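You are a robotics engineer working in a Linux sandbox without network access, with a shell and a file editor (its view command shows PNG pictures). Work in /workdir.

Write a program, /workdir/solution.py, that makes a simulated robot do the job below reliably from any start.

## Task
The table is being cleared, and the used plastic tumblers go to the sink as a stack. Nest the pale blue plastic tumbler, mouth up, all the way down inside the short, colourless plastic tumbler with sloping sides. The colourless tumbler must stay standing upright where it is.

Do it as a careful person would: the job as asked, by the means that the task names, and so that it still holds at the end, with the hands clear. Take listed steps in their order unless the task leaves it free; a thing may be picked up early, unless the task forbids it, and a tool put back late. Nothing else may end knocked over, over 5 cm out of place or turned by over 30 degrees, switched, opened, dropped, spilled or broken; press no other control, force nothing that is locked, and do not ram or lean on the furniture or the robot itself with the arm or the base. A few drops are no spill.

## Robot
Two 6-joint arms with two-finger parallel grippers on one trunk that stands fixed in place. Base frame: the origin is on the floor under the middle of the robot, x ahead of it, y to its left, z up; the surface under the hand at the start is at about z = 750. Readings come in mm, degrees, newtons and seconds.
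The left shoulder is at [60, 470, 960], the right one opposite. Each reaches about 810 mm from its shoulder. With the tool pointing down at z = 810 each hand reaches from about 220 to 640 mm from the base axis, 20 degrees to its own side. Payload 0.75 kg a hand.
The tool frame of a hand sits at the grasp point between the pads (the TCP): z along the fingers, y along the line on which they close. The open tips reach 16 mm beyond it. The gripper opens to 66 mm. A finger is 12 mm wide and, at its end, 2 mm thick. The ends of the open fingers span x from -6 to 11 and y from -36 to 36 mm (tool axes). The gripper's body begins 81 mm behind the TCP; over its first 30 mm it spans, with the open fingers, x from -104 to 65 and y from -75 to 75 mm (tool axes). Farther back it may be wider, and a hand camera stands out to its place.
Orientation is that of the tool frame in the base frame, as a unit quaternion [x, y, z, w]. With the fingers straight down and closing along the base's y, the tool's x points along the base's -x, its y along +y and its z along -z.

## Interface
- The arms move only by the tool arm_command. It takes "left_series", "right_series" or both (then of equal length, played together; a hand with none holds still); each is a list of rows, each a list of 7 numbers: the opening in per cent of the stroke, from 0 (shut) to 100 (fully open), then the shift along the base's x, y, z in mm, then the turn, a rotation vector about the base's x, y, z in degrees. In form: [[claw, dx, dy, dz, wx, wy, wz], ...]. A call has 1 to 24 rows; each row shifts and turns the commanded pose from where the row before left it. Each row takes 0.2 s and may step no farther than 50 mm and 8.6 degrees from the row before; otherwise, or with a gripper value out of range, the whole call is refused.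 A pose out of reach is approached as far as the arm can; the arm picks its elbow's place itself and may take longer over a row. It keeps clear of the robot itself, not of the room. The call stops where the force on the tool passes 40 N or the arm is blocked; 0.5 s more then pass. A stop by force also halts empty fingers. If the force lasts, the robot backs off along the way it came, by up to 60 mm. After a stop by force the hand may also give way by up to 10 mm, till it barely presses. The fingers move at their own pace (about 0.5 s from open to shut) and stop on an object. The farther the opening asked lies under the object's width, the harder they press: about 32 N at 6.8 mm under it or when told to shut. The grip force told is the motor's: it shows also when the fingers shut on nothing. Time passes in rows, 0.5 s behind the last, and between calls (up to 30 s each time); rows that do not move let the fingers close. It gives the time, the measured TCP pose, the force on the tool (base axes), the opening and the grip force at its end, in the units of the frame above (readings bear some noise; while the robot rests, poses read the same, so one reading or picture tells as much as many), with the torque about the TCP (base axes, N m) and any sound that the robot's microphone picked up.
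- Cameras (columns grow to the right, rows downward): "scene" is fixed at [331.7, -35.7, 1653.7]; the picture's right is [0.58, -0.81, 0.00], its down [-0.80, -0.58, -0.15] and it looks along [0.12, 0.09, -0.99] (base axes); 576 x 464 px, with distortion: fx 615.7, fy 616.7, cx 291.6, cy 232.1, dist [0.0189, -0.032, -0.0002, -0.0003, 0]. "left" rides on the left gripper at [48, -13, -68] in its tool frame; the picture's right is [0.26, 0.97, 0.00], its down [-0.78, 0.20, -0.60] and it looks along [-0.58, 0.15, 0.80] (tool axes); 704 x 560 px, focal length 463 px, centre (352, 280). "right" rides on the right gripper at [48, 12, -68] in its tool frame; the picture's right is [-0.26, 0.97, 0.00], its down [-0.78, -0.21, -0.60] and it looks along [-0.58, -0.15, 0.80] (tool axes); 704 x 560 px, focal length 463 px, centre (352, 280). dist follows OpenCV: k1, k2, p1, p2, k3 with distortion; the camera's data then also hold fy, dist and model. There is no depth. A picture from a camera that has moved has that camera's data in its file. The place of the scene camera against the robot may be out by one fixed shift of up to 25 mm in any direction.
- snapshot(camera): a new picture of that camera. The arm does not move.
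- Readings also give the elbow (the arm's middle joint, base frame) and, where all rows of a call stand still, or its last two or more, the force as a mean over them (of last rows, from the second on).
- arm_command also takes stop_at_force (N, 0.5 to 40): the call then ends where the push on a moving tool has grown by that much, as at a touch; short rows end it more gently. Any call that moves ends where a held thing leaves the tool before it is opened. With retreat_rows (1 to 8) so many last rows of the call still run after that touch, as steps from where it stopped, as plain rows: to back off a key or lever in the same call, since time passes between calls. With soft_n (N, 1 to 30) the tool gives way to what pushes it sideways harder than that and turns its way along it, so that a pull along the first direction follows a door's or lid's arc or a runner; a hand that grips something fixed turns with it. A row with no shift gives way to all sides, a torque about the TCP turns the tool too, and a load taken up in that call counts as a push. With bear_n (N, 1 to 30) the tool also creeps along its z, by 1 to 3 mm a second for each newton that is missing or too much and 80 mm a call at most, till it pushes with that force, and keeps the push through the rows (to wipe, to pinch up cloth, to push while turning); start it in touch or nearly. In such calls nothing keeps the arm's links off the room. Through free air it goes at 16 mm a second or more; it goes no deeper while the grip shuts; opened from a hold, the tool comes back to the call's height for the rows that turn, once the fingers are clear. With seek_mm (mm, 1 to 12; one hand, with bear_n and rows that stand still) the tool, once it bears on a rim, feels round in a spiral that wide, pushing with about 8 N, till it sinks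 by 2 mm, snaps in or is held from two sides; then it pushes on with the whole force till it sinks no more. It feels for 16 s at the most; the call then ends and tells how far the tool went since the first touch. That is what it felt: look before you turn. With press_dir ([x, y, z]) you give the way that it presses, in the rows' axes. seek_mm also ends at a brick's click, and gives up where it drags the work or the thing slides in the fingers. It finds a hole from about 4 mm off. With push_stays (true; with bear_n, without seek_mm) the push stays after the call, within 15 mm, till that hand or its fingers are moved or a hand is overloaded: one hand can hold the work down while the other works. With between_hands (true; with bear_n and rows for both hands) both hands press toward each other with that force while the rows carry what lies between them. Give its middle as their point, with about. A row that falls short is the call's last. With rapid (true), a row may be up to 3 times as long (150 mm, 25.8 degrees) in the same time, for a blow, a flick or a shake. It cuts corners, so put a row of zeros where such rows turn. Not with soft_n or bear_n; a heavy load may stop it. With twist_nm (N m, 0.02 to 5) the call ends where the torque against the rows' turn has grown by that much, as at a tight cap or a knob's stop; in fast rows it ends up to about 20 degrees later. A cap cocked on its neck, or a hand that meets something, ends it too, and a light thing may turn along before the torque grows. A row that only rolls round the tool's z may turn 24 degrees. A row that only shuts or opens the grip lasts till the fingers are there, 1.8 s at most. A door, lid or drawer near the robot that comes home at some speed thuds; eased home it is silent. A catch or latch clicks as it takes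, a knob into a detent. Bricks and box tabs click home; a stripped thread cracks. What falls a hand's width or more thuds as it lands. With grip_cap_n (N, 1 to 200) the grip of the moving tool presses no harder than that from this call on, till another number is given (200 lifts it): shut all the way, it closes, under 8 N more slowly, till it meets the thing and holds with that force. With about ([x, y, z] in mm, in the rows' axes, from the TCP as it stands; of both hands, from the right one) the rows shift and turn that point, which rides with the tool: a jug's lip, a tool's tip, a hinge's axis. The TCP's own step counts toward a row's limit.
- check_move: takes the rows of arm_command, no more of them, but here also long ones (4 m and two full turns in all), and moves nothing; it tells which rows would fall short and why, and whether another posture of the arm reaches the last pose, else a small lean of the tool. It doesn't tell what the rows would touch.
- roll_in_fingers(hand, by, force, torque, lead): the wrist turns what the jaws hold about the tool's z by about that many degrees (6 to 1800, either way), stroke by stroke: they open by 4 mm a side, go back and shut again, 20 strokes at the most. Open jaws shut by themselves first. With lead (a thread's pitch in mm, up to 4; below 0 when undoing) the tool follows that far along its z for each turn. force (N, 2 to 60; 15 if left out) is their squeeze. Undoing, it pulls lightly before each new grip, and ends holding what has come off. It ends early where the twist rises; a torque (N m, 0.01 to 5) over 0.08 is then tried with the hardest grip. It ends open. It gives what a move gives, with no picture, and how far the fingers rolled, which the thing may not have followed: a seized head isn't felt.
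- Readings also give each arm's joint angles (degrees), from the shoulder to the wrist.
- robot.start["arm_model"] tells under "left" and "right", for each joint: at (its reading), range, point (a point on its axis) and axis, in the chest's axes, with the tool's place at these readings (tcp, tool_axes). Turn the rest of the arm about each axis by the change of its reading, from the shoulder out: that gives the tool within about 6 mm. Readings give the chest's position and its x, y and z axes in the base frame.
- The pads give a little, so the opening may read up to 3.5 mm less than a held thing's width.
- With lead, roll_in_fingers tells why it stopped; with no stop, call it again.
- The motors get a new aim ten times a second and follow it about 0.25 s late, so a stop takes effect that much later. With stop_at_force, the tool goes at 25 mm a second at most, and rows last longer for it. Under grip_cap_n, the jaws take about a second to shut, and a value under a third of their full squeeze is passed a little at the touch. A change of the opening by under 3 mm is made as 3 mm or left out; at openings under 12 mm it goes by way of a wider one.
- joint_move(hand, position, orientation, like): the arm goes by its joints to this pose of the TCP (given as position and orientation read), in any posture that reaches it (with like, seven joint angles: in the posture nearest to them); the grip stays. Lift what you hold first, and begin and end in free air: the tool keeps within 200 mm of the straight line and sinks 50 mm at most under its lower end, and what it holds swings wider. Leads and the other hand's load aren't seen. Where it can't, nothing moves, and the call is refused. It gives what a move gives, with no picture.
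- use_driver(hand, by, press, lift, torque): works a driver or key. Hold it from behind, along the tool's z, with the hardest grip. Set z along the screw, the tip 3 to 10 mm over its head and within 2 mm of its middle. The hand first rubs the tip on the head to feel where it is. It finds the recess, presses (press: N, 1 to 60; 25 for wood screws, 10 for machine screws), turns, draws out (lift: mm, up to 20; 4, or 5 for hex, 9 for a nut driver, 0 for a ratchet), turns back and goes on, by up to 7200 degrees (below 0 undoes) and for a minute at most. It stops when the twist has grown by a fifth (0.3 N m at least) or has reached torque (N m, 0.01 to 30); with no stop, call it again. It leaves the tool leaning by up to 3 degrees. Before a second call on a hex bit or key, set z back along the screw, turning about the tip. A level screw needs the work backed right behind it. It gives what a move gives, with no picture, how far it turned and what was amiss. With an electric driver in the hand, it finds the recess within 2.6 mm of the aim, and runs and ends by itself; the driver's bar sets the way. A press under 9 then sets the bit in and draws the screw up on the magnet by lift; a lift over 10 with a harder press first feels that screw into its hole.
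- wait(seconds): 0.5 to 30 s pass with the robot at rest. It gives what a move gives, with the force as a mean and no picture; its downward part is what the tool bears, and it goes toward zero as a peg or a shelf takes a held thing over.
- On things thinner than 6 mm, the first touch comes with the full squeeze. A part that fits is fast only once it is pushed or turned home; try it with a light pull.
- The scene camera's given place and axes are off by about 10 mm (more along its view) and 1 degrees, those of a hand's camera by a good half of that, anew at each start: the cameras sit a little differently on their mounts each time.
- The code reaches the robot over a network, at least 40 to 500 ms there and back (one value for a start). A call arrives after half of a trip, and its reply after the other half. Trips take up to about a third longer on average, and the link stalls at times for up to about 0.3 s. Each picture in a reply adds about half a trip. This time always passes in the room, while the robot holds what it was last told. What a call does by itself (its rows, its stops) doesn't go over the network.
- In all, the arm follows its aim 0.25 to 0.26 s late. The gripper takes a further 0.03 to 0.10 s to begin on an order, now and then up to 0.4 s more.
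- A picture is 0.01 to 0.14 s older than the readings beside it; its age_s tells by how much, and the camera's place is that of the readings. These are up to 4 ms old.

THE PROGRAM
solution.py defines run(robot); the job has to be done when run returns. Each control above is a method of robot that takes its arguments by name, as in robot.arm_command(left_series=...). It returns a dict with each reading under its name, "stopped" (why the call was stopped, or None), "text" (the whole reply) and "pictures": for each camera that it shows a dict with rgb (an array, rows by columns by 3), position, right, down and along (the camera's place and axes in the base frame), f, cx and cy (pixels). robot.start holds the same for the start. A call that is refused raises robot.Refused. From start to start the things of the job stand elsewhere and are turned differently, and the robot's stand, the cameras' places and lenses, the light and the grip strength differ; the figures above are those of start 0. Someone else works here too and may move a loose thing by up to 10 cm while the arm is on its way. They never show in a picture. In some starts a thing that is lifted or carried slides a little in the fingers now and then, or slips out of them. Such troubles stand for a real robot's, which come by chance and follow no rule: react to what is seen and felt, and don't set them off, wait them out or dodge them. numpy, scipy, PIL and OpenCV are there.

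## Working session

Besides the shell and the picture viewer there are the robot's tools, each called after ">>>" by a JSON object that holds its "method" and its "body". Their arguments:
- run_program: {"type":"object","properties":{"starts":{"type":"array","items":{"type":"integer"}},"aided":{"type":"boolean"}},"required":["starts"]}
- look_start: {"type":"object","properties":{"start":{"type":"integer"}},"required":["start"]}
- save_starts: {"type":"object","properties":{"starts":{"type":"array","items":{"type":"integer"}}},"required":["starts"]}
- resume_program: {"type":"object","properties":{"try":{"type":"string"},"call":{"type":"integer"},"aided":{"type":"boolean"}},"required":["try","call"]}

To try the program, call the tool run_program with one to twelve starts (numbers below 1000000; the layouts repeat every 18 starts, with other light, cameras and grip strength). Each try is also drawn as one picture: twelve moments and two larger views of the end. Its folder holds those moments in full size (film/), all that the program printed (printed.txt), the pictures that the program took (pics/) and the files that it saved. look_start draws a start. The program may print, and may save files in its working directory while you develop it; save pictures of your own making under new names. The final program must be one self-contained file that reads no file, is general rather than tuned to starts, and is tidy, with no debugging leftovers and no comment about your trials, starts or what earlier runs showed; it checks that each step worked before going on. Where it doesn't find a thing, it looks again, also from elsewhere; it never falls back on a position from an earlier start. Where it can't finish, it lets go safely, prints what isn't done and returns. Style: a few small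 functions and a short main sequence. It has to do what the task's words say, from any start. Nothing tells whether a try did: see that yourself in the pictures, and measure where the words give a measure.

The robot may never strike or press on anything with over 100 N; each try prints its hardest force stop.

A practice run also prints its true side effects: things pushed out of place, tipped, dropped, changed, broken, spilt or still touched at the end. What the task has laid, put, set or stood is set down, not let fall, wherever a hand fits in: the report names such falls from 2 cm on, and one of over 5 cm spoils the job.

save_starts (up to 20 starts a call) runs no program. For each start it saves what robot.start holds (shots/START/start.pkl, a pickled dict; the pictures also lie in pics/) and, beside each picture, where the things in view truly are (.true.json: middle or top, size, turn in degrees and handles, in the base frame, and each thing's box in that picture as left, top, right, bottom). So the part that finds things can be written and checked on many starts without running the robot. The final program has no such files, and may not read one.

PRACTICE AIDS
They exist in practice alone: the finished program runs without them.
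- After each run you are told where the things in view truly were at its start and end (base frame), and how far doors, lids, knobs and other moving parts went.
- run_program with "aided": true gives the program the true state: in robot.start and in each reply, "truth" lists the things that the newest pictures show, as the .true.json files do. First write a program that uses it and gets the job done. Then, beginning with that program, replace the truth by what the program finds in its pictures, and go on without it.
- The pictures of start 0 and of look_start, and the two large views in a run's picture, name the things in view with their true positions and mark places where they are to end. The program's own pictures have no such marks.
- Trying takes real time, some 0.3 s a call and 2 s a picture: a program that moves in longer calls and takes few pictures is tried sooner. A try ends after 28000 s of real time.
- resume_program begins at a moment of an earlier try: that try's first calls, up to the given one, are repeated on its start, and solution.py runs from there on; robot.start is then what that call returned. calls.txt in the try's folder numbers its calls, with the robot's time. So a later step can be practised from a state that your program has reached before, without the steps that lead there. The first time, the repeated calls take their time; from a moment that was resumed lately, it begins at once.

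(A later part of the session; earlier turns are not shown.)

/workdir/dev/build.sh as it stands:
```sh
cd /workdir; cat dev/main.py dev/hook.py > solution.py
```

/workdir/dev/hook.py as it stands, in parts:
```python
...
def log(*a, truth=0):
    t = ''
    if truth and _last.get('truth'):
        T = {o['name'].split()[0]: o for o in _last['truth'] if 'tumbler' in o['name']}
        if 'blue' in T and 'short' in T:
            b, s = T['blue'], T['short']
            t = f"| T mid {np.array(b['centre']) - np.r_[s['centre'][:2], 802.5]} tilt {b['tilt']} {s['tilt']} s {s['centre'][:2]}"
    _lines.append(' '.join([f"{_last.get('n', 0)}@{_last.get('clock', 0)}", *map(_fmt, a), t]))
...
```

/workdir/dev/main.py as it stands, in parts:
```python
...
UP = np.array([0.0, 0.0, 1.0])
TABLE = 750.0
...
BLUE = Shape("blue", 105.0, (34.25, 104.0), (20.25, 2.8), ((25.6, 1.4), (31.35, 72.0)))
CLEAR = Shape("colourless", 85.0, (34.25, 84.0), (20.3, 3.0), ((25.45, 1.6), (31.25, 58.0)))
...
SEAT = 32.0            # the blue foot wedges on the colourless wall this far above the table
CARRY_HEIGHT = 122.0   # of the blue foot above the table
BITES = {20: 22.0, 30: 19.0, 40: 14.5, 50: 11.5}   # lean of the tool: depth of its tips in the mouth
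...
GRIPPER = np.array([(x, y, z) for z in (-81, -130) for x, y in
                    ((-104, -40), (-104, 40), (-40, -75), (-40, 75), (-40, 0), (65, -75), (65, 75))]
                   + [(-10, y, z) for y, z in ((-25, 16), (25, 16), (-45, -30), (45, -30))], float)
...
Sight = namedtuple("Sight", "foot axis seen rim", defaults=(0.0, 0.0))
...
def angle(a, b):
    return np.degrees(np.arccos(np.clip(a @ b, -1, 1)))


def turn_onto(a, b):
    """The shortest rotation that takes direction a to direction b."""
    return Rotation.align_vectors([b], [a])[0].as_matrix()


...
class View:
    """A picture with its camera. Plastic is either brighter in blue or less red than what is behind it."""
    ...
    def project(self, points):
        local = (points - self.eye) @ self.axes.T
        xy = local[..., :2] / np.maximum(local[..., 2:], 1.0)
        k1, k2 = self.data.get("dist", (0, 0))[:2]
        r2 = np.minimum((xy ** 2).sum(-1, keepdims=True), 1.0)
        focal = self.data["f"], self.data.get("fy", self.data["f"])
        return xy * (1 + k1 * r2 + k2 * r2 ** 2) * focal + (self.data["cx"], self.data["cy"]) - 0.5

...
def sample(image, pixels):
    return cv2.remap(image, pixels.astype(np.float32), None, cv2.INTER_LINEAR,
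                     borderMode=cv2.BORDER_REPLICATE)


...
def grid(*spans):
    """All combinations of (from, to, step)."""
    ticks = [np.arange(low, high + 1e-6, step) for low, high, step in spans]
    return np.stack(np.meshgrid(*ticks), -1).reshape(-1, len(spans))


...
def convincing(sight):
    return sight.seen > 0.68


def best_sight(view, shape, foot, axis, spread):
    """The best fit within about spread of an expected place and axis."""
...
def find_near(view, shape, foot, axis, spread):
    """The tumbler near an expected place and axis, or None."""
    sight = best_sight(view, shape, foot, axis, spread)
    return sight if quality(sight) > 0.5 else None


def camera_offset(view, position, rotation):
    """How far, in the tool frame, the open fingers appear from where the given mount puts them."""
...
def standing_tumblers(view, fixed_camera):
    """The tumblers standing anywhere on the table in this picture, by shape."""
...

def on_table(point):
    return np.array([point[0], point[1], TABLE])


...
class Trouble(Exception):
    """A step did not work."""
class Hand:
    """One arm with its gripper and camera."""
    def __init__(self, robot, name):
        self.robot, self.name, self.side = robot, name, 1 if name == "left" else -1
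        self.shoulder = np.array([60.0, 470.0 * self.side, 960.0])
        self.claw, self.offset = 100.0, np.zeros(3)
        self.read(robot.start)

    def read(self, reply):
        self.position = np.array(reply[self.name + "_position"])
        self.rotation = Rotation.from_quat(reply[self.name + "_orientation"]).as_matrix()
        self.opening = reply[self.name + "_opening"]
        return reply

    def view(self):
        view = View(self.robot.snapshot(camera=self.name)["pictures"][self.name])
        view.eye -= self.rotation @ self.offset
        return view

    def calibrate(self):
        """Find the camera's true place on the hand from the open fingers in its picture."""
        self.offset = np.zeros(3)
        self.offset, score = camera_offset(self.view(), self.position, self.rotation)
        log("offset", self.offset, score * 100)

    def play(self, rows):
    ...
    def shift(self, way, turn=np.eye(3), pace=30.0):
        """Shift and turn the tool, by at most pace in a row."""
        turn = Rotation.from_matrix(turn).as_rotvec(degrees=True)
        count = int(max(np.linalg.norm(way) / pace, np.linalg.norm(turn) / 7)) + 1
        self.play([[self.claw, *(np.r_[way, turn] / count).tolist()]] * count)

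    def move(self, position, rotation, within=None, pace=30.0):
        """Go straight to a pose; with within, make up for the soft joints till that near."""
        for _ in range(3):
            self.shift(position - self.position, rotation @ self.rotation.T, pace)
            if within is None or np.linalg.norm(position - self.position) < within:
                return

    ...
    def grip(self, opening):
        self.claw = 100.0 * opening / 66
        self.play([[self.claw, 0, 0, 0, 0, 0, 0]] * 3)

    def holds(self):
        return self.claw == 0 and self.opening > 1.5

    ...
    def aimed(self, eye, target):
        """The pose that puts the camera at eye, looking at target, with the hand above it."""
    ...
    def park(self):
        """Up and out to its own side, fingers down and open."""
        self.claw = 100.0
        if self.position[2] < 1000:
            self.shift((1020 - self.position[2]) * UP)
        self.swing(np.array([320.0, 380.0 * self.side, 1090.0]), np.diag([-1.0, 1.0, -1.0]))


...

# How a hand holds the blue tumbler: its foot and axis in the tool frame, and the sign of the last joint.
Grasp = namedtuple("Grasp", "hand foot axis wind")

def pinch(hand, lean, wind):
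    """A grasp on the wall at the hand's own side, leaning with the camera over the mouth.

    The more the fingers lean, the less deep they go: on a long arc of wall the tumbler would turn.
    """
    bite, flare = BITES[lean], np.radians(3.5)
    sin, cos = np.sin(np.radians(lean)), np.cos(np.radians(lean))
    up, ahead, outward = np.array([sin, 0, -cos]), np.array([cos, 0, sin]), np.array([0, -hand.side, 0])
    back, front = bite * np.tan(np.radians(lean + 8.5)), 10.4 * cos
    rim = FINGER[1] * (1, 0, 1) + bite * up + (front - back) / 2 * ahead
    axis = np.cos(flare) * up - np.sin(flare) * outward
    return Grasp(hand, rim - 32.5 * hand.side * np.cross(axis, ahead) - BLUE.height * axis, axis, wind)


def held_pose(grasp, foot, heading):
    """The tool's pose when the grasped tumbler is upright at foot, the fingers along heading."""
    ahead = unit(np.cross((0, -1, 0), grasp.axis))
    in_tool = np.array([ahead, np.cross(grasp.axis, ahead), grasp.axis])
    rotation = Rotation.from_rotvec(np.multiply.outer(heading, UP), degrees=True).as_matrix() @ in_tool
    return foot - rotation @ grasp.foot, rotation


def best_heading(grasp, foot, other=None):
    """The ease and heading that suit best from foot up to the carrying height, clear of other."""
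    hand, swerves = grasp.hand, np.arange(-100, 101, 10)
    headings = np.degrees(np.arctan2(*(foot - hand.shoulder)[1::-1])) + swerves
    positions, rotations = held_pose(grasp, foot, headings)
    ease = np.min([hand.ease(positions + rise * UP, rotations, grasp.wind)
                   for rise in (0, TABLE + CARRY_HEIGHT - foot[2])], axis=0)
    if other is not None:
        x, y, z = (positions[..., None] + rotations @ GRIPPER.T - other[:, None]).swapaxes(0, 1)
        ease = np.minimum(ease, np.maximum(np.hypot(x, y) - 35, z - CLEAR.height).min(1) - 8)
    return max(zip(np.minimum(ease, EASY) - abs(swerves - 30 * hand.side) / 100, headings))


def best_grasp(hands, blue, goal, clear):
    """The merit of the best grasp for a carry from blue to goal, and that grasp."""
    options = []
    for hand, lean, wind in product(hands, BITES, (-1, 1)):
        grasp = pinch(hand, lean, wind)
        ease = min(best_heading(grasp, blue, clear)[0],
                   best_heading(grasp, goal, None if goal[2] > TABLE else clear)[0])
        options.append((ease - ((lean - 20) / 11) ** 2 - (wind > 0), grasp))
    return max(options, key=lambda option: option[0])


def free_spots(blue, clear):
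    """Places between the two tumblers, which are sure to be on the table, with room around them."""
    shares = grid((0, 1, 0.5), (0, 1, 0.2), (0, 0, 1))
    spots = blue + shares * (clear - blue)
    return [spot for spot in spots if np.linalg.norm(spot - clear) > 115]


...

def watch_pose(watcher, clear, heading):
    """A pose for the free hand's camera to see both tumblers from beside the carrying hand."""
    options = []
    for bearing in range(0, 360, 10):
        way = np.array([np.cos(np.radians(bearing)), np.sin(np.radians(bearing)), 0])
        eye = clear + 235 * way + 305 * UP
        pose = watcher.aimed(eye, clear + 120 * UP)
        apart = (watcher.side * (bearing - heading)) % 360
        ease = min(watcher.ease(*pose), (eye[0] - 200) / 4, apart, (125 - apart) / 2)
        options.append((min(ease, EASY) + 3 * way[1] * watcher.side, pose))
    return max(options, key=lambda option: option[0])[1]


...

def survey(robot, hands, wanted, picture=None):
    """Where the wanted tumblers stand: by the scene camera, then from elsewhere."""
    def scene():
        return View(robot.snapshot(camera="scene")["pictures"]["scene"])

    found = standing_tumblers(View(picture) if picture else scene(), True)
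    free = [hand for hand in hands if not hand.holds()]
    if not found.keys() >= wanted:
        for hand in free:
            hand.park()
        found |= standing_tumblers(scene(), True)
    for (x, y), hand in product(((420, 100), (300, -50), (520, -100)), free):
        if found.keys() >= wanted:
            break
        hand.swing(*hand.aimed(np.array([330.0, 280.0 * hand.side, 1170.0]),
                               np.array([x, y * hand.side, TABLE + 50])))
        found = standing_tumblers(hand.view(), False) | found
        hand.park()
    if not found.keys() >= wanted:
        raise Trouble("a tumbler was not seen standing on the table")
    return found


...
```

View /workdir/v/a.jpg

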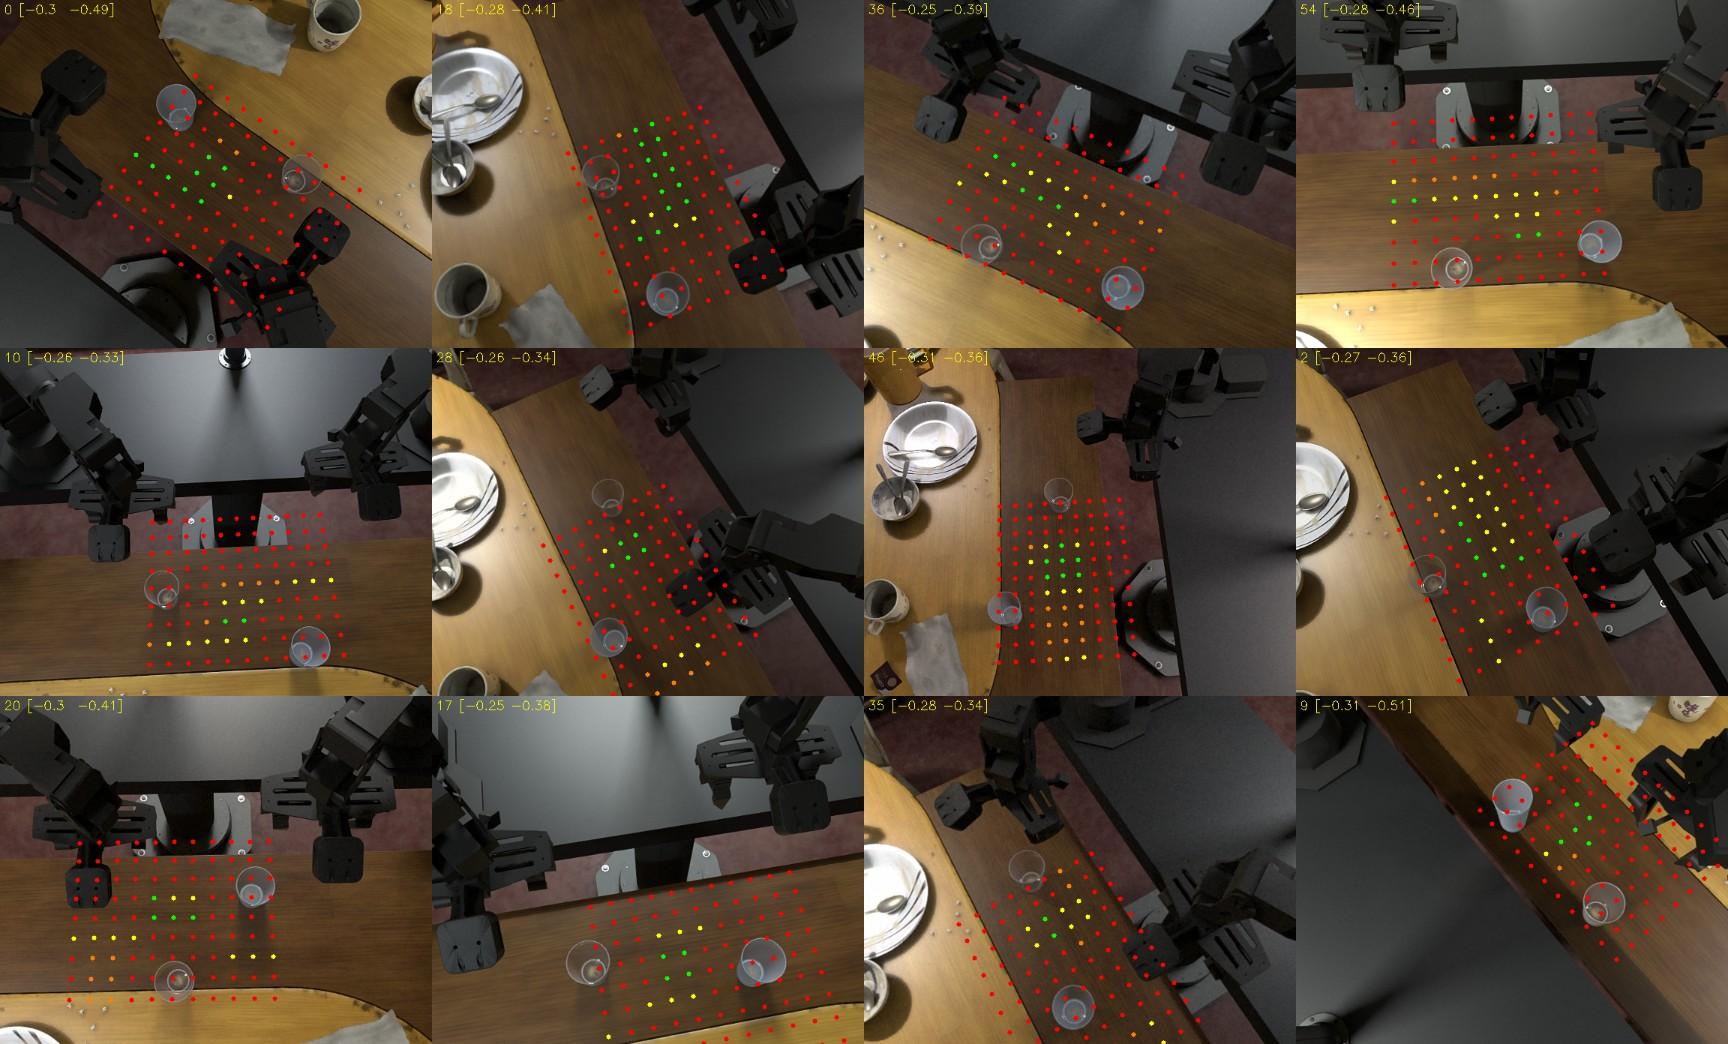

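```bash
cd /workdir && python3 - <<'E'
s=open('dev/main.py').read()
def rep(a,b):
    global s
    assert s.count(a)==1,(s.count(a),a); s=s.replace(a,b)
rep('''def on_table(point):''','''def free_spots(view, blue, clear):
    """Places with bare table all around: there it has the colour that it has between the tumblers."""
    spots = np.r_[[(blue + clear) / 2], grid((260, 580, 40), (-200, 200, 40), (TABLE, TABLE, 1))]
    patches = view.project(spots[:, None] + grid((-60, 60, 20), (-60, 60, 20), (0, 0, 1)))
    tones = np.diff(np.log(sample(cv2.blur(view.rgb, (5, 5)), patches) + 10))
    return spots[np.abs(tones - np.median(tones[0], axis=0)).max((1, 2)) < 0.2]


def on_table(point):''')
rep('''        self.claw, self.offset = 100.0, np.zeros(3)
''','''        self.claw, self.offset, self.grasp = 100.0, None, None
''')
rep('''        view.eye -= self.rotation @ self.offset
        return view

    def calibrate(self):
        """Find the camera's true place on the hand from the open fingers in its picture."""
        self.offset = np.zeros(3)
        self.offset, score = camera_offset(self.view(), self.position, self.rotation)
        log("offset", self.offset, score * 100)
''','''        if self.offset is None:
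            self.offset, score = camera_offset(view, self.position, self.rotation)
            log("offset", self.name, self.offset, score * 100)
        view.eye -= self.rotation @ self.offset
        return view
''')
rep('''    def view(self):
''','''    def view(self):
        """A new picture. The first, with open fingers, shows where the camera truly sits."""
''')
rep('''        self.claw = 100.0
        if self.position[2] < 1000:
            self.shift((1020 - self.position[2]) * UP)
        self.swing(np.array([320.0, 380.0 * self.side, 1090.0]), np.diag([-1.0, 1.0, -1.0]))
''','''        if self.position[2] < 980:
            self.shift((1000 - self.position[2]) * UP, pace=20)
        if self.claw < 100:
            self.grip(66)
        place = np.array([320.0, 380.0 * self.side, 1090.0])
        if np.linalg.norm(place - self.position) > 50:
            self.swing(place, np.diag([-1.0, 1.0, -1.0]))
''')
rep('''# How a hand holds the blue tumbler: its foot and axis in the tool frame, and the sign of the last joint.
Grasp = namedtuple("Grasp", "hand foot axis wind")''','''# How a hand holds the blue tumbler: its foot and axis in the tool frame, the sign of the last joint,
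# what speaks against this grasp, and how far this arm's reckoning is from the scene camera's.
Grasp = namedtuple("Grasp", "hand foot axis wind cost bias", defaults=(np.zeros(3),))''')
rep('''    return Grasp(hand, rim - 32.5 * hand.side * np.cross(axis, ahead) - BLUE.height * axis, axis, wind)''',
'''    foot = rim - 32.5 * hand.side * np.cross(axis, ahead) - BLUE.height * axis
    return Grasp(hand, foot, axis, wind, ((lean - 20) / 11) ** 2 + (wind > 0))''')
a=s.index('def best_grasp'); b=s.index('def watch_pose')
s=s[:a]+'''def best_grasp(grasps, places, clear):
    """The merit of the grasp that suits all these places best, and that grasp."""
    def merit(grasp):
        return min(best_heading(grasp, place, clear)[0] for place in places) - grasp.cost

    return max(((merit(grasp), grasp) for grasp in grasps), key=lambda option: option[0])


def plan(hands, blue, clear, spots):
    """A grasp and where to carry: to the seat, or to a spot from which another grasp goes on."""
    pinches = [pinch(*choice) for choice in product(hands, BITES, (-1, 1))]
    held = [hand.grasp for hand in hands if hand.holds()]
    grasps, first = (held, []) if held else (pinches, [blue])
    seat = clear + SEAT * UP
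    merit, grasp = best_grasp(grasps, first + [seat], clear)
    options = [(merit + 6, grasp, seat)]
    if merit < 4:
        for spot in spots[np.linalg.norm(spots - clear, axis=1) > 130]:
            merit, grasp = best_grasp(grasps, first + [spot], clear)
            options.append((min(merit, best_grasp(pinches, [spot, seat], clear)[0]), grasp, spot))
    log("plan", blue, clear, np.array([o[0] for o in options]))
    return max(options, key=lambda option: option[0])[1:]


'''+s[b:]
rep("def best_heading(grasp, foot, other=None):","def best_heading(grasp, foot, clear):")
rep("up to the carrying height, clear of other.","up to the carrying height, sparing the other tumbler.")
rep('''    if other is not None:
        x, y, z = (positions[..., None] + rotations @ GRIPPER.T - other[:, None]).swapaxes(0, 1)
        ease = np.minimum(ease, np.maximum(np.hypot(x, y) - 35, z - CLEAR.height).min(1) - 8)
''','''    x, y, z = (positions[..., None] + rotations @ GRIPPER.T - clear[:, None]).swapaxes(0, 1)
    ease = np.minimum(ease, np.maximum(np.hypot(x, y) - 35, z - CLEAR.height).min(1) - 8)
''')
a=s.index('def survey')
s=s[:a]+'''def survey(robot, hands):
    """The scene camera's view and where the tumblers stand, if need be as seen from elsewhere."""
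    wanted = {CLEAR} if any(hand.holds() for hand in hands) else {CLEAR, BLUE}
    for _ in range(2):
        view = View(robot.snapshot(camera="scene")["pictures"]["scene"])
        found = standing_tumblers(view, True)
        if found.keys() >= wanted:
            return view, found
        for hand in hands:
            if hand.holds():
                carry_over(hand.grasp, np.array([380.0, 300.0 * hand.side, TABLE]), np.zeros(3))
            else:
                hand.park()
    for (x, y), hand in product(((420, 100), (300, -50), (520, -100)), hands):
        if not hand.holds() and not found.keys() >= wanted:
            hand.swing(*hand.aimed(np.array([330.0, 280.0 * hand.side, 1170.0]),
                                   np.array([x, y * hand.side, TABLE + 50])))
            found = standing_tumblers(hand.view(), False) | found
            hand.park()
    if not found.keys() >= wanted:
        raise Trouble("a tumbler was not seen standing on the table")
    return view, found


def pick_up(grasp, blue, clear):
    """Pinch the blue tumbler's wall, steered by the hand's own camera, and lift it."""
    hand = grasp.hand
    heading = best_heading(grasp, blue, clear)[1]
    position, rotation = held_pose(grasp, blue, heading)
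    hand.swing(position + (CARRY_HEIGHT + 10) * UP, rotation)
    sight, spread = Sight(blue, UP), 55
    for _ in range(10):
        sight = find_near(hand.view(), BLUE, sight.foot, sight.axis, spread)
        if sight is None:
            raise Trouble("the blue tumbler is not where it was seen")
        level = turn_onto(sight.axis, UP)
        foot = hand.position + level @ (sight.foot - hand.position)
        position, rotation = held_pose(grasp, foot, heading)
        height, miss = hand.position[2] - position[2], np.linalg.norm((position - hand.position)[:2])
        log("pick", position - hand.position, sight.axis * 57.3, sight.seen)
        if height < 2.5 and miss < 4:
            break
        hand.claw, spread = 60.0, 25
        if height > 15 and (height > 65 or miss > 6):
            rise = 50 if miss < 15 else 70
        else:
            rise = 0 if height < 15 else 6
        hand.move(position + rise * UP, level.T @ rotation, pace=15)
    else:
        raise Trouble("the fingers did not get to the blue tumbler's wall")
    hand.grip(0)
    log("shut", hand.opening, foot - blue)
    if not hand.holds():
        raise Trouble("the fingers shut on nothing")
    bias = (foot - blue) * (1 if np.linalg.norm(foot - blue) < 45 else UP)
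    hand.grasp = grasp._replace(bias=bias)
    hand.move(hand.position + (TABLE + CARRY_HEIGHT - blue[2]) * UP, hand.rotation, within=12)
    log("lifted", hand.opening)


def carry_over(grasp, goal, clear):
    """Carry the blue tumbler, upright, to above goal. Gives the heading there."""
    heading = best_heading(grasp, goal, clear)[1]
    grasp.hand.move(*held_pose(grasp, on_table(goal) + grasp.bias + CARRY_HEIGHT * UP, heading), within=15)
    log("carried", grasp.hand.opening)
    if not grasp.hand.holds():
        raise Trouble("the blue tumbler slipped out of the fingers")
    return heading


def let_go(hand):
    hand.grip(24)
    hand.shift(90 * UP, pace=15)


def set_down(grasp, spot, clear):
    """Stand the held tumbler on the table at spot."""
    heading = carry_over(grasp, spot, clear)
    for rise in (25, -4):
        grasp.hand.move(*held_pose(grasp, spot + grasp.bias + rise * UP, heading), pace=12 if rise > 0 else 6)
    let_go(grasp.hand)


def find_held(view, grasp):
    """The blue tumbler in the other hand's fingers, where it may have swung round."""
    hand, sights = grasp.hand, []
    for swing in (0, 15, -15, 30):
        rotation = hand.rotation @ Rotation.from_euler("y", swing, degrees=True).as_matrix()
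        sights.append(best_sight(view, BLUE, hand.position + rotation @ grasp.foot, rotation @ grasp.axis, 45))
        if convincing(sights[-1]):
            break
    sight = max(sights, key=quality)
    if sight.seen < 0.5:
        raise Trouble("the blue tumbler is not seen in the fingers")
    return sight


def lower_in(grasp, watcher, target):
    """Bring the held tumbler upright over the colourless one and down to its seat.

    The steps keep going downward, which keeps the play of the joints taken up.
    """
    hand, blue, heights = grasp.hand, None, [CARRY_HEIGHT]
    for _ in range(20):
        view = watcher.view()
        sight = blue and find_near(view, BLUE, blue.foot, blue.axis, 20)
        inside = heights[-1] < CLEAR.height - 10
        blue = sight or (blue if inside else find_held(view, grasp))
        if (blue.foot - target.foot) @ target.axis > CLEAR.height + 3:
            target = find_near(view, CLEAR, target.foot, target.axis, 20)
            if target is None:
                raise Trouble("the colourless tumbler is no longer where it was")
        level = turn_onto(target.axis, UP)
        offset = level @ (blue.foot - target.foot)
        height, miss, tilt = offset[2], np.linalg.norm(offset[:2]), angle(blue.axis, target.axis)
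        log("lower", offset, level @ blue.axis * 57.3, blue.seen, target.seen, hand.opening, truth=1)
        heights.append(height)
        if height < SEAT + 1 or (height < SEAT + 10 and heights[-3:][0] - height < 1):
            return target
        gap = height - CLEAR.height
        if gap > 20 or (gap > 0 and (miss > 3.5 or tilt > 2.5)):
            goal = CLEAR.height + (30 if miss > 20 or tilt > 8 or gap < 7 else max(gap / 2.2, 4))
        else:
            goal = max(min(SEAT - 1, height - 3), height - 20)
        turn = turn_onto(level @ blue.axis, UP)
        position, rotation, lever = hand.position, hand.rotation, hand.position - blue.foot
        lever = -rotation @ grasp.foot
        hand.shift(goal * UP - offset + turn @ lever - lever, turn, pace=10)
        if not hand.holds():
            raise Trouble("the blue tumbler slipped out of the fingers")
        turned = hand.rotation @ rotation.T
        blue = Sight(blue.foot + hand.position - position + lever - turned @ lever, turned @ blue.axis)
    raise Trouble("the blue tumbler did not go down")


def nested(watcher, target):
    """Whether the watcher sees the blue tumbler seated in the upright colourless one."""
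    view = watcher.view()
    clear = find_near(view, CLEAR, target.foot, target.axis, 25)
    blue = clear and find_near(view, BLUE, clear.foot + SEAT * clear.axis, clear.axis, 15)
    if blue is None:
        return False
    offset = turn_onto(clear.axis, UP) @ (blue.foot - clear.foot)
    log("end", offset, angle(blue.axis, clear.axis), clear.seen, blue.seen, truth=1)
    return abs(offset[2] - SEAT) < 4 and np.linalg.norm(offset[:2]) < 6 and angle(clear.axis, UP) < 12


def attempt(robot, hands):
    view, found = survey(robot, hands)
    clear = found[CLEAR]
    blue = found.get(BLUE, clear)
    grasp, goal = plan(hands, blue, clear, free_spots(view, blue, clear))
    log("grasp", grasp.hand.name, round(angle(grasp.axis, -UP)), grasp.wind, goal)
    hand, watcher = hands if grasp.hand is hands[0] else hands[::-1]
    watcher.park()
    if not hand.holds():
        pick_up(grasp, blue, clear)
    if goal[2] == TABLE:
        set_down(hand.grasp, goal, clear)
        hand.park()
        return False
    heading = carry_over(hand.grasp, goal, clear)
    watcher.swing(*watch_pose(watcher, clear + hand.grasp.bias, heading))
    target = find_near(watcher.view(), CLEAR, clear + hand.grasp.bias, UP, 60)
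    if target is None:
        raise Trouble("the colourless tumbler is not where it was seen")
    target = lower_in(hand.grasp, watcher, target)
    let_go(hand)
    return nested(watcher, target)


def run(robot):
    hands = Hand(robot, "left"), Hand(robot, "right")
    for _ in range(4):
        try:
            if attempt(robot, hands):
                print("done")
                return
        except (Trouble, robot.Refused) as trouble:
            print(trouble)
            log("TROUBLE", trouble)
            if "slip" in str(trouble) or "stopped" in str(trouble) or "standing" in str(trouble):
                for hand in hands:
                    hand.park()
                robot.snapshot(camera="scene")
                return
            for hand in hands:
                if not hand.holds():
                    hand.park()
'''
open('dev/main.py','w').write(s)
E
sh dev/build.sh; python3 -c "import solution"
```

```text
(no output)
```

>>> {"method": "run_program", "body": {"starts": [0,9,10,13,14,15,16,17,18,19,20,21], "aided": true}}

```text
start 0: the program ran to its end; ended at 89 s after 58 calls; force stops 0; side effects: none; picture: runs/009_start0/film.png
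truly, at the start (base frame, mm): blue plastic tumbler middle [510.0, 181.0, 803.0], turned -12.0 degrees; short plastic tumbler middle [543.0, -73.0, 793.0], turned 19.0 degrees; rice crumb middle [607.0, -232.0, 753.0], turned 120.0 degrees; rice crumb middle [612.0, -276.0, 753.0], turned -90.0 degrees; rice crumb middle [600.0, -298.0, 753.0], turned 50.0 degrees; rice crumb middle [640.0, -252.0, 753.0], turned -20.0 degrees
truly, at the end (base frame, mm): blue plastic tumbler middle [543.0, -74.0, 835.0], turned -36.0 degrees; short plastic tumbler middle [542.0, -73.0, 793.0], turned 18.0 degrees; rice crumb middle [607.0, -232.0, 753.0], turned 120.0 degrees; rice crumb middle [640.0, -252.0, 753.0], turned -20.0 degrees; rice crumb middle [612.0, -276.0, 753.0], turned -90.0 degrees; rice crumb middle [600.0, -298.0, 753.0], turned 50.0 degrees; rice crumb middle [672.0, -264.0, 753.0], turned -170.0 degrees; dirty teaspoon middle [813.0, -246.0, 790.0], turned -104.0 degrees; blue pattern bowl middle [828.0, -215.0, 776.0], turned -90.0 degrees; dirty teaspoon middle [844.0, -247.0, 790.0], turned -64.0 degrees; dish rag middle [719.0, 214.0, 753.0], its own corners [[620.0, 320.0, 754.0], [702.0, 72.0, 754.0], [812.0, 109.0, 755.0], [734.0, 354.0, 753.0]], 99% lying open; flower mug middle [834.0, 64.0, 798.0], turned 73.0 degrees; dirty spoon middle [780.0, -361.0, 766.0], turned 1.0 degrees; swirl plate middle [760.0, -392.0, 761.0], turned -90.0 degrees; empty sachet middle [836.0, 210.0, 756.0], its own corners [[798.0, 220.0, 750.0], [836.0, 171.0, 751.0], [873.0, 201.0, 750.0], [836.0, 249.0, 750.0]], 100% lying open
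done

start 9: the program ran to its end; ended at 49 s after 33 calls; force stops 0; side effects: none; picture: runs/009_start9/film.png
truly, at the start (base frame, mm): blue plastic tumbler middle [278.0, 130.0, 803.0], turned -117.0 degrees; short plastic tumbler middle [280.0, -112.0, 793.0], turned 73.0 degrees; rice crumb middle [507.0, -182.0, 753.0], turned 120.0 degrees; rice crumb middle [512.0, -226.0, 753.0], turned -90.0 degrees; rice crumb middle [500.0, -248.0, 753.0], turned 50.0 degrees; rice crumb middle [540.0, -202.0, 753.0], turned -20.0 degrees; rice crumb middle [572.0, -214.0, 753.0], turned -170.0 degrees; dish rag middle [619.0, 264.0, 753.0], its own corners [[520.0, 370.0, 754.0], [602.0, 122.0, 754.0], [712.0, 159.0, 755.0], [634.0, 404.0, 753.0]], 99% lying open
truly, at the end (base frame, mm): blue plastic tumbler middle [280.0, -111.0, 835.0], turned -132.0 degrees; short plastic tumbler middle [280.0, -111.0, 793.0], turned 73.0 degrees; rice crumb middle [507.0, -182.0, 753.0], turned 120.0 degrees; rice crumb middle [500.0, -248.0, 753.0], turned 50.0 degrees; rice crumb middle [512.0, -226.0, 753.0], turned -90.0 degrees; rice crumb middle [540.0, -202.0, 753.0], turned -20.0 degrees; rice crumb middle [572.0, -214.0, 753.0], turned -170.0 degrees
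done

start 10: the program ran to its end; ended at 71 s after 56 calls; force stops 0; side effects: none; picture: runs/009_start10/film.png
truly, at the start (base frame, mm): blue plastic tumbler middle [550.0, 90.0, 803.0], turned -145.0 degrees; short plastic tumbler middle [419.0, -188.0, 793.0], turned -105.0 degrees; rice crumb middle [607.0, -232.0, 753.0], turned 120.0 degrees; rice crumb middle [600.0, -298.0, 753.0], turned 50.0 degrees; rice crumb middle [612.0, -276.0, 753.0], turned -90.0 degrees; rice crumb middle [640.0, -252.0, 753.0], turned -20.0 degrees; rice crumb middle [672.0, -264.0, 753.0], turned -170.0 degrees
truly, at the end (base frame, mm): blue plastic tumbler middle [419.0, -187.0, 835.0], turned -172.0 degrees; short plastic tumbler middle [420.0, -187.0, 793.0], turned -105.0 degrees; rice crumb middle [607.0, -232.0, 753.0], turned 120.0 degrees; rice crumb middle [600.0, -298.0, 753.0], turned 50.0 degrees; rice crumb middle [612.0, -276.0, 753.0], turned -90.0 degrees; dirty spoon middle [780.0, -361.0, 766.0], turned 1.0 degrees; swirl plate middle [760.0, -392.0, 761.0], turned -90.0 degrees; dirty teaspoon middle [813.0, -246.0, 790.0], turned -104.0 degrees; blue pattern bowl middle [828.0, -215.0, 776.0], turned -90.0 degrees
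done

start 13: the program ran to its end; ended at 37 s after 31 calls; force stops 0; side effects: none; picture: runs/009_start13/film.png
truly, at the start (base frame, mm): blue plastic tumbler middle [474.0, 275.0, 803.0], turned -90.0 degrees; short plastic tumbler middle [344.0, -8.0, 793.0], turned -7.0 degrees; rice crumb middle [557.0, -132.0, 753.0], turned 120.0 degrees; rice crumb middle [562.0, -176.0, 753.0], turned -90.0 degrees; rice crumb middle [550.0, -198.0, 753.0], turned 50.0 degrees; rice crumb middle [590.0, -152.0, 753.0], turned -20.0 degrees; rice crumb middle [622.0, -164.0, 753.0], turned -170.0 degrees
truly, at the end (base frame, mm): blue plastic tumbler middle [344.0, -10.0, 835.0], turned -124.0 degrees; short plastic tumbler middle [344.0, -10.0, 793.0], turned -7.0 degrees; dirty spoon middle [730.0, -261.0, 766.0], turned 0.0 degrees
done

start 14: the program ran to its end; ended at 37 s after 32 calls; force stops 0; side effects: none; picture: runs/009_start14/film.png
truly, at the start (base frame, mm): blue plastic tumbler middle [300.0, 204.0, 803.0], turned -177.0 degrees; short plastic tumbler middle [267.0, -141.0, 793.0], turned -148.0 degrees; rice crumb middle [507.0, -182.0, 753.0], turned 120.0 degrees; dish rag middle [619.0, 264.0, 753.0], its own corners [[520.0, 370.0, 754.0], [602.0, 122.0, 754.0], [712.0, 159.0, 755.0], [634.0, 404.0, 753.0]], 99% lying open; rice crumb middle [512.0, -226.0, 753.0], turned -90.0 degrees; rice crumb middle [500.0, -248.0, 753.0], turned 50.0 degrees; rice crumb middle [540.0, -202.0, 753.0], turned -20.0 degrees; rice crumb middle [572.0, -214.0, 753.0], turned -170.0 degrees; empty sachet middle [736.0, 260.0, 756.0], its own corners [[698.0, 270.0, 750.0], [736.0, 221.0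, 751.0], [773.0, 251.0, 750.0], [736.0, 299.0, 750.0]], 100% lying open; flower mug middle [734.0, 114.0, 798.0], turned 73.0 degrees
truly, at the end (base frame, mm): blue plastic tumbler middle [266.0, -141.0, 835.0], turned 150.0 degrees; short plastic tumbler middle [266.0, -142.0, 793.0], turned -148.0 degrees; rice crumb middle [507.0, -182.0, 753.0], turned 120.0 degrees
done

start 15: the program ran to its end; ended at 45 s after 34 calls; force stops 0; side effects: none; picture: runs/009_start15/film.png
truly, at the start (base frame, mm): blue plastic tumbler middle [439.0, 159.0, 803.0], turned 176.0 degrees; short plastic tumbler middle [465.0, -65.0, 793.0], turned -64.0 degrees; rice crumb middle [507.0, -232.0, 753.0], turned 120.0 degrees; rice crumb middle [512.0, -276.0, 753.0], turned -90.0 degrees; rice crumb middle [500.0, -298.0, 753.0], turned 50.0 degrees; rice crumb middle [540.0, -252.0, 753.0], turned -20.0 degrees; rice crumb middle [572.0, -264.0, 753.0], turned -170.0 degrees
truly, at the end (base frame, mm): blue plastic tumbler middle [466.0, -66.0, 835.0], turned 149.0 degrees; short plastic tumbler middle [466.0, -66.0, 793.0], turned -64.0 degrees; flower mug middle [734.0, 64.0, 798.0], turned 73.0 degrees; dish rag middle [619.0, 214.0, 753.0], its own corners [[520.0, 320.0, 754.0], [602.0, 72.0, 754.0], [712.0, 109.0, 755.0], [634.0, 354.0, 753.0]], 99% lying open; empty sachet middle [736.0, 210.0, 756.0], its own corners [[698.0, 220.0, 750.0], [736.0, 171.0, 751.0], [773.0, 201.0, 750.0], [736.0, 249.0, 750.0]], 100% lying open
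done

start 16: the program ran to its end; ended at 41 s after 33 calls; force stops 0; side effects: none; picture: runs/009_start16/film.png
truly, at the start (base frame, mm): blue plastic tumbler middle [526.0, 88.0, 803.0], turned -168.0 degrees; short plastic tumbler middle [383.0, -37.0, 793.0], turned 78.0 degrees
truly, at the end (base frame, mm): blue plastic tumbler middle [383.0, -38.0, 835.0], turned 174.0 degrees; short plastic tumbler middle [383.0, -38.0, 793.0], turned 78.0 degrees
done

start 17: the program ran to its end; ended at 42 s after 33 calls; force stops 0; side effects: none; picture: runs/009_start17/film.png
truly, at the start (base frame, mm): blue plastic tumbler middle [447.0, 63.0, 803.0], turned -125.0 degrees; short plastic tumbler middle [396.0, -213.0, 793.0], turned 150.0 degrees; rice crumb middle [550.0, -248.0, 753.0], turned 50.0 degrees; rice crumb middle [562.0, -226.0, 753.0], turned -90.0 degrees; rice crumb middle [557.0, -182.0, 753.0], turned 120.0 degrees; rice crumb middle [590.0, -202.0, 753.0], turned -20.0 degrees; rice crumb middle [622.0, -214.0, 753.0], turned -170.0 degrees
truly, at the end (base frame, mm): blue plastic tumbler middle [395.0, -212.0, 835.0], turned -156.0 degrees; short plastic tumbler middle [395.0, -212.0, 793.0], turned 150.0 degrees; rice crumb middle [550.0, -248.0, 753.0], turned 50.0 degrees; rice crumb middle [562.0, -226.0, 753.0], turned -90.0 degrees; rice crumb middle [557.0, -182.0, 753.0], turned 120.0 degrees; rice crumb middle [590.0, -202.0, 753.0], turned -20.0 degrees; rice crumb middle [622.0, -214.0, 753.0], turned -170.0 degrees; swirl plate middle [710.0, -342.0, 761.0], turned -90.0 degrees; dirty teaspoon middle [763.0, -196.0, 790.0], turned -104.0 degrees; blue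 pattern bowl middle [778.0, -165.0, 776.0], turned -90.0 degrees
done

start 18: the program ran to its end; ended at 69 s after 56 calls; force stops 0; side effects: none; picture: runs/009_start18/film.png
truly, at the start (base frame, mm): blue plastic tumbler middle [510.0, 181.0, 803.0], turned -12.0 degrees; short plastic tumbler middle [543.0, -73.0, 793.0], turned 19.0 degrees
truly, at the end (base frame, mm): blue plastic tumbler middle [543.0, -72.0, 835.0], turned -43.0 degrees; short plastic tumbler middle [542.0, -72.0, 793.0], turned 19.0 degrees; rice crumb middle [607.0, -232.0, 753.0], turned 120.0 degrees; rice crumb middle [640.0, -252.0, 753.0], turned -20.0 degrees; rice crumb middle [612.0, -276.0, 753.0], turned -90.0 degrees; rice crumb middle [600.0, -298.0, 753.0], turned 50.0 degrees; rice crumb middle [672.0, -264.0, 753.0], turned -170.0 degrees; dirty teaspoon middle [813.0, -246.0, 790.0], turned -104.0 degrees; dish rag middle [719.0, 214.0, 753.0], its own corners [[620.0, 320.0, 754.0], [702.0, 72.0, 754.0], [812.0, 109.0, 755.0], [734.0, 354.0, 753.0]], 99% lying open; blue pattern bowl middle [828.0, -215.0, 776.0], turned -90.0 degrees; dirty teaspoon middle [844.0, -247.0, 790.0], turned -64.0 degrees; flower mug middle [834.0, 64.0, 798.0], turned 73.0 degrees; dirty spoon middle [780.0, -361.0, 766.0], turned 0.0 degrees; swirl plate middle [760.0, -392.0, 761.0], turned -90.0 degrees
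done

start 19: the program ran to its end; ended at 40 s after 33 calls; force stops 0; side effects: none; picture: runs/009_start19/film.png
truly, at the start (base frame, mm): blue plastic tumbler middle [417.0, 146.0, 803.0], turned -169.0 degrees; short plastic tumbler middle [355.0, -50.0, 793.0], turned -179.0 degrees; rice crumb middle [557.0, -182.0, 753.0], turned 120.0 degrees; rice crumb middle [562.0, -226.0, 753.0], turned -90.0 degrees; rice crumb middle [550.0, -248.0, 753.0], turned 50.0 degrees
truly, at the end (base frame, mm): blue plastic tumbler middle [355.0, -52.0, 835.0], turned 172.0 degrees; short plastic tumbler middle [355.0, -52.0, 793.0], turned -178.0 degrees; rice crumb middle [557.0, -182.0, 753.0], turned 120.0 degrees; rice crumb middle [550.0, -248.0, 753.0], turned 50.0 degrees; rice crumb middle [562.0, -226.0, 753.0], turned -90.0 degrees; rice crumb middle [590.0, -202.0, 753.0], turned -20.0 degrees; swirl plate middle [710.0, -342.0, 761.0], turned -90.0 degrees
done

start 20: the program ran to its end; ended at 41 s after 34 calls; force stops 0; side effects: none; picture: runs/009_start20/film.png
truly, at the start (base frame, mm): blue plastic tumbler middle [393.0, 159.0, 803.0], turned 131.0 degrees; short plastic tumbler middle [558.0, 10.0, 793.0], turned 5.0 degrees; rice crumb middle [607.0, -132.0, 753.0], turned 120.0 degrees; rice crumb middle [600.0, -198.0, 753.0], turned 50.0 degrees; rice crumb middle [612.0, -176.0, 753.0], turned -90.0 degrees; rice crumb middle [640.0, -152.0, 753.0], turned -20.0 degrees; rice crumb middle [672.0, -164.0, 753.0], turned -170.0 degrees
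truly, at the end (base frame, mm): blue plastic tumbler middle [558.0, 9.0, 835.0], turned 122.0 degrees; short plastic tumbler middle [558.0, 9.0, 793.0], turned 5.0 degrees; rice crumb middle [607.0, -132.0, 753.0], turned 120.0 degrees; rice crumb middle [612.0, -176.0, 753.0], turned -90.0 degrees; rice crumb middle [600.0, -198.0, 753.0], turned 50.0 degrees; rice crumb middle [640.0, -152.0, 753.0], turned -20.0 degrees; rice crumb middle [672.0, -164.0, 753.0], turned -170.0 degrees; flower mug middle [834.0, 164.0, 798.0], turned 73.0 degrees; dirty teaspoon middle [813.0, -146.0, 790.0], turned -104.0 degrees; blue pattern bowl middle [828.0, -115.0, 776.0], turned -90.0 degrees; dish rag middle [719.0, 314.0, 753.0], its own corners [[620.0, 420.0, 754.0], [702.0, 172.0, 754.0], [812.0, 209.0, 755.0], [734.0, 454.0, 753.0]], 99% lying open; dirty teaspoon middle [844.0, -147.0, 790.0], turned -64.0 degrees; swirl plate middle [760.0, -292.0, 761.0], turned -90.0 degrees; empty sachet middle [836.0, 310.0, 756.0], its own corners [[798.0, 320.0, 750.0], [836.0, 271.0, 751.0], [873.0, 301.0, 750.0], [836.0, 349.0, 750.0]], 100% lying open
done

start 21: the program ran to its end; ended at 38 s after 33 calls; force stops 0; side effects: none; picture: runs/009_start21/film.png
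truly, at the start (base frame, mm): blue plastic tumbler middle [411.0, 166.0, 803.0], turned -56.0 degrees; short plastic tumbler middle [320.0, -45.0, 793.0], turned -178.0 degrees; dish rag middle [619.0, 214.0, 753.0], its own corners [[520.0, 320.0, 754.0], [602.0, 72.0, 754.0], [712.0, 109.0, 755.0], [634.0, 354.0, 753.0]], 99% lying open; rice crumb middle [507.0, -232.0, 753.0], turned 120.0 degrees; empty sachet middle [736.0, 210.0, 756.0], its own corners [[698.0, 220.0, 750.0], [736.0, 171.0, 751.0], [773.0, 201.0, 750.0], [736.0, 249.0, 750.0]], 100% lying open
truly, at the end (base frame, mm): blue plastic tumbler middle [320.0, -47.0, 835.0], turned -81.0 degrees; short plastic tumbler middle [320.0, -47.0, 793.0], turned -178.0 degrees; rice crumb middle [512.0, -276.0, 753.0], turned -90.0 degrees; rice crumb middle [572.0, -264.0, 753.0], turned -170.0 degrees; dish rag middle [619.0, 214.0, 753.0], its own corners [[520.0, 320.0, 754.0], [602.0, 72.0, 754.0], [712.0, 109.0, 755.0], [634.0, 354.0, 753.0]], 99% lying open; flower mug middle [734.0, 64.0, 798.0], turned 73.0 degrees; dirty spoon middle [680.0, -361.0, 766.0], turned 0.0 degrees; dirty teaspoon middle [713.0, -246.0, 790.0], turned -104.0 degrees
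done
```

```bash
cd /workdir && cat > dev/sum.py <<'E'
import sys,glob,re,pickle,numpy as np
for d in sorted(glob.glob(f'/workdir/runs/{sys.argv[1]}_*'),key=lambda d:int(d.split('start')[1])):
    L=open(d+'/log.txt').read().split('\n'); o=[]
    first=True
    for l in L:
        w=l.split()
        if len(w)<2: continue
        if w[1]=='grasp': o.append(f'{w[2][0]}{w[3]}'); first=True
        elif w[1] in('shut','lifted','carried'): o.append(w[2])
        elif w[1]=='lower' and first:
            n=[float(x) for x in re.findall(r'-?\d+\.?\d*',l.split('lower')[1])]; first=False
            o.append(f'miss{np.hypot(*n[:2]):.0f} h{n[2]:.0f} tilt{np.hypot(*n[3:5]):.0f} seen{n[6]}')
        elif w[1]=='end': o.append('END '+' '.join(w[2:8]))
        elif w[1] in('TROUBLE','STOPPED','REFUSED','SOUND') or 'Error' in l: o.append('<<'+l[:150]+'>>')
    print(d.split('start')[1],' '.join(o))
E
python3 dev/sum.py 009
```

```text
0 l20 4.5 4.2 4.2 r20 3.5 3.5 3.5 miss6 h138 tilt4 seen0.83 END [0.5 0.6 32.8] 0.61 0.56 0.70
9 r30 4.0 3.7 3.1 miss13 h138 tilt11 seen0.84 END [0.6 -1.3 31.2] 0.28 0.88 0.82
10 l30 4.5 4.4 4.0 r20 4.9 4.8 4.7 miss10 h142 tilt5 seen0.89 END [0.8 -0.3 31.7] 0.41 0.70 0.71
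13 l20 4.4 4.1 4.1 miss3 h122 tilt3 seen0.93 END [-0.1 1.2 31.5] 0.37 0.85 0.83
14 l30 3.8 3.8 3.8 miss8 h130 tilt6 seen0.87 END [-0.1 1.4 30.7] 0.45 0.90 0.88
15 l40 5.8 5.3 4.6 miss23 h143 tilt10 seen0.93 END [-0.2 1.0 31.6] 0.19 0.87 0.86
16 l20 4.1 3.7 3.0 miss15 h128 tilt8 seen0.94 END [0.1 1.4 31.2] 0.40 0.88 0.81
17 r40 6.3 4.1 4.1 miss20 h132 tilt13 seen0.9 END [0.7 -0.9 31.5] 0.83 0.72 0.80
18 l20 4.4 3.9 3.6 r20 4.4 3.4 3.4 miss13 h123 tilt7 seen0.88 END [0.5 -0.3 31.7] 0.16 0.66 0.77
19 l20 4.6 4.4 4.4 miss4 h122 tilt2 seen0.94 END [-0.0 1.5 31.2] 0.30 0.83 0.83
20 l40 5.0 4.7 4.3 miss33 h138 tilt11 seen0.92 END [0.8 1.3 31.0] 0.50 0.87 0.82
21 l20 3.5 3.5 3.5 miss5 h127 tilt3 seen0.93 END [-0.1 1.5 31.2] 0.41 0.84 0.81
```

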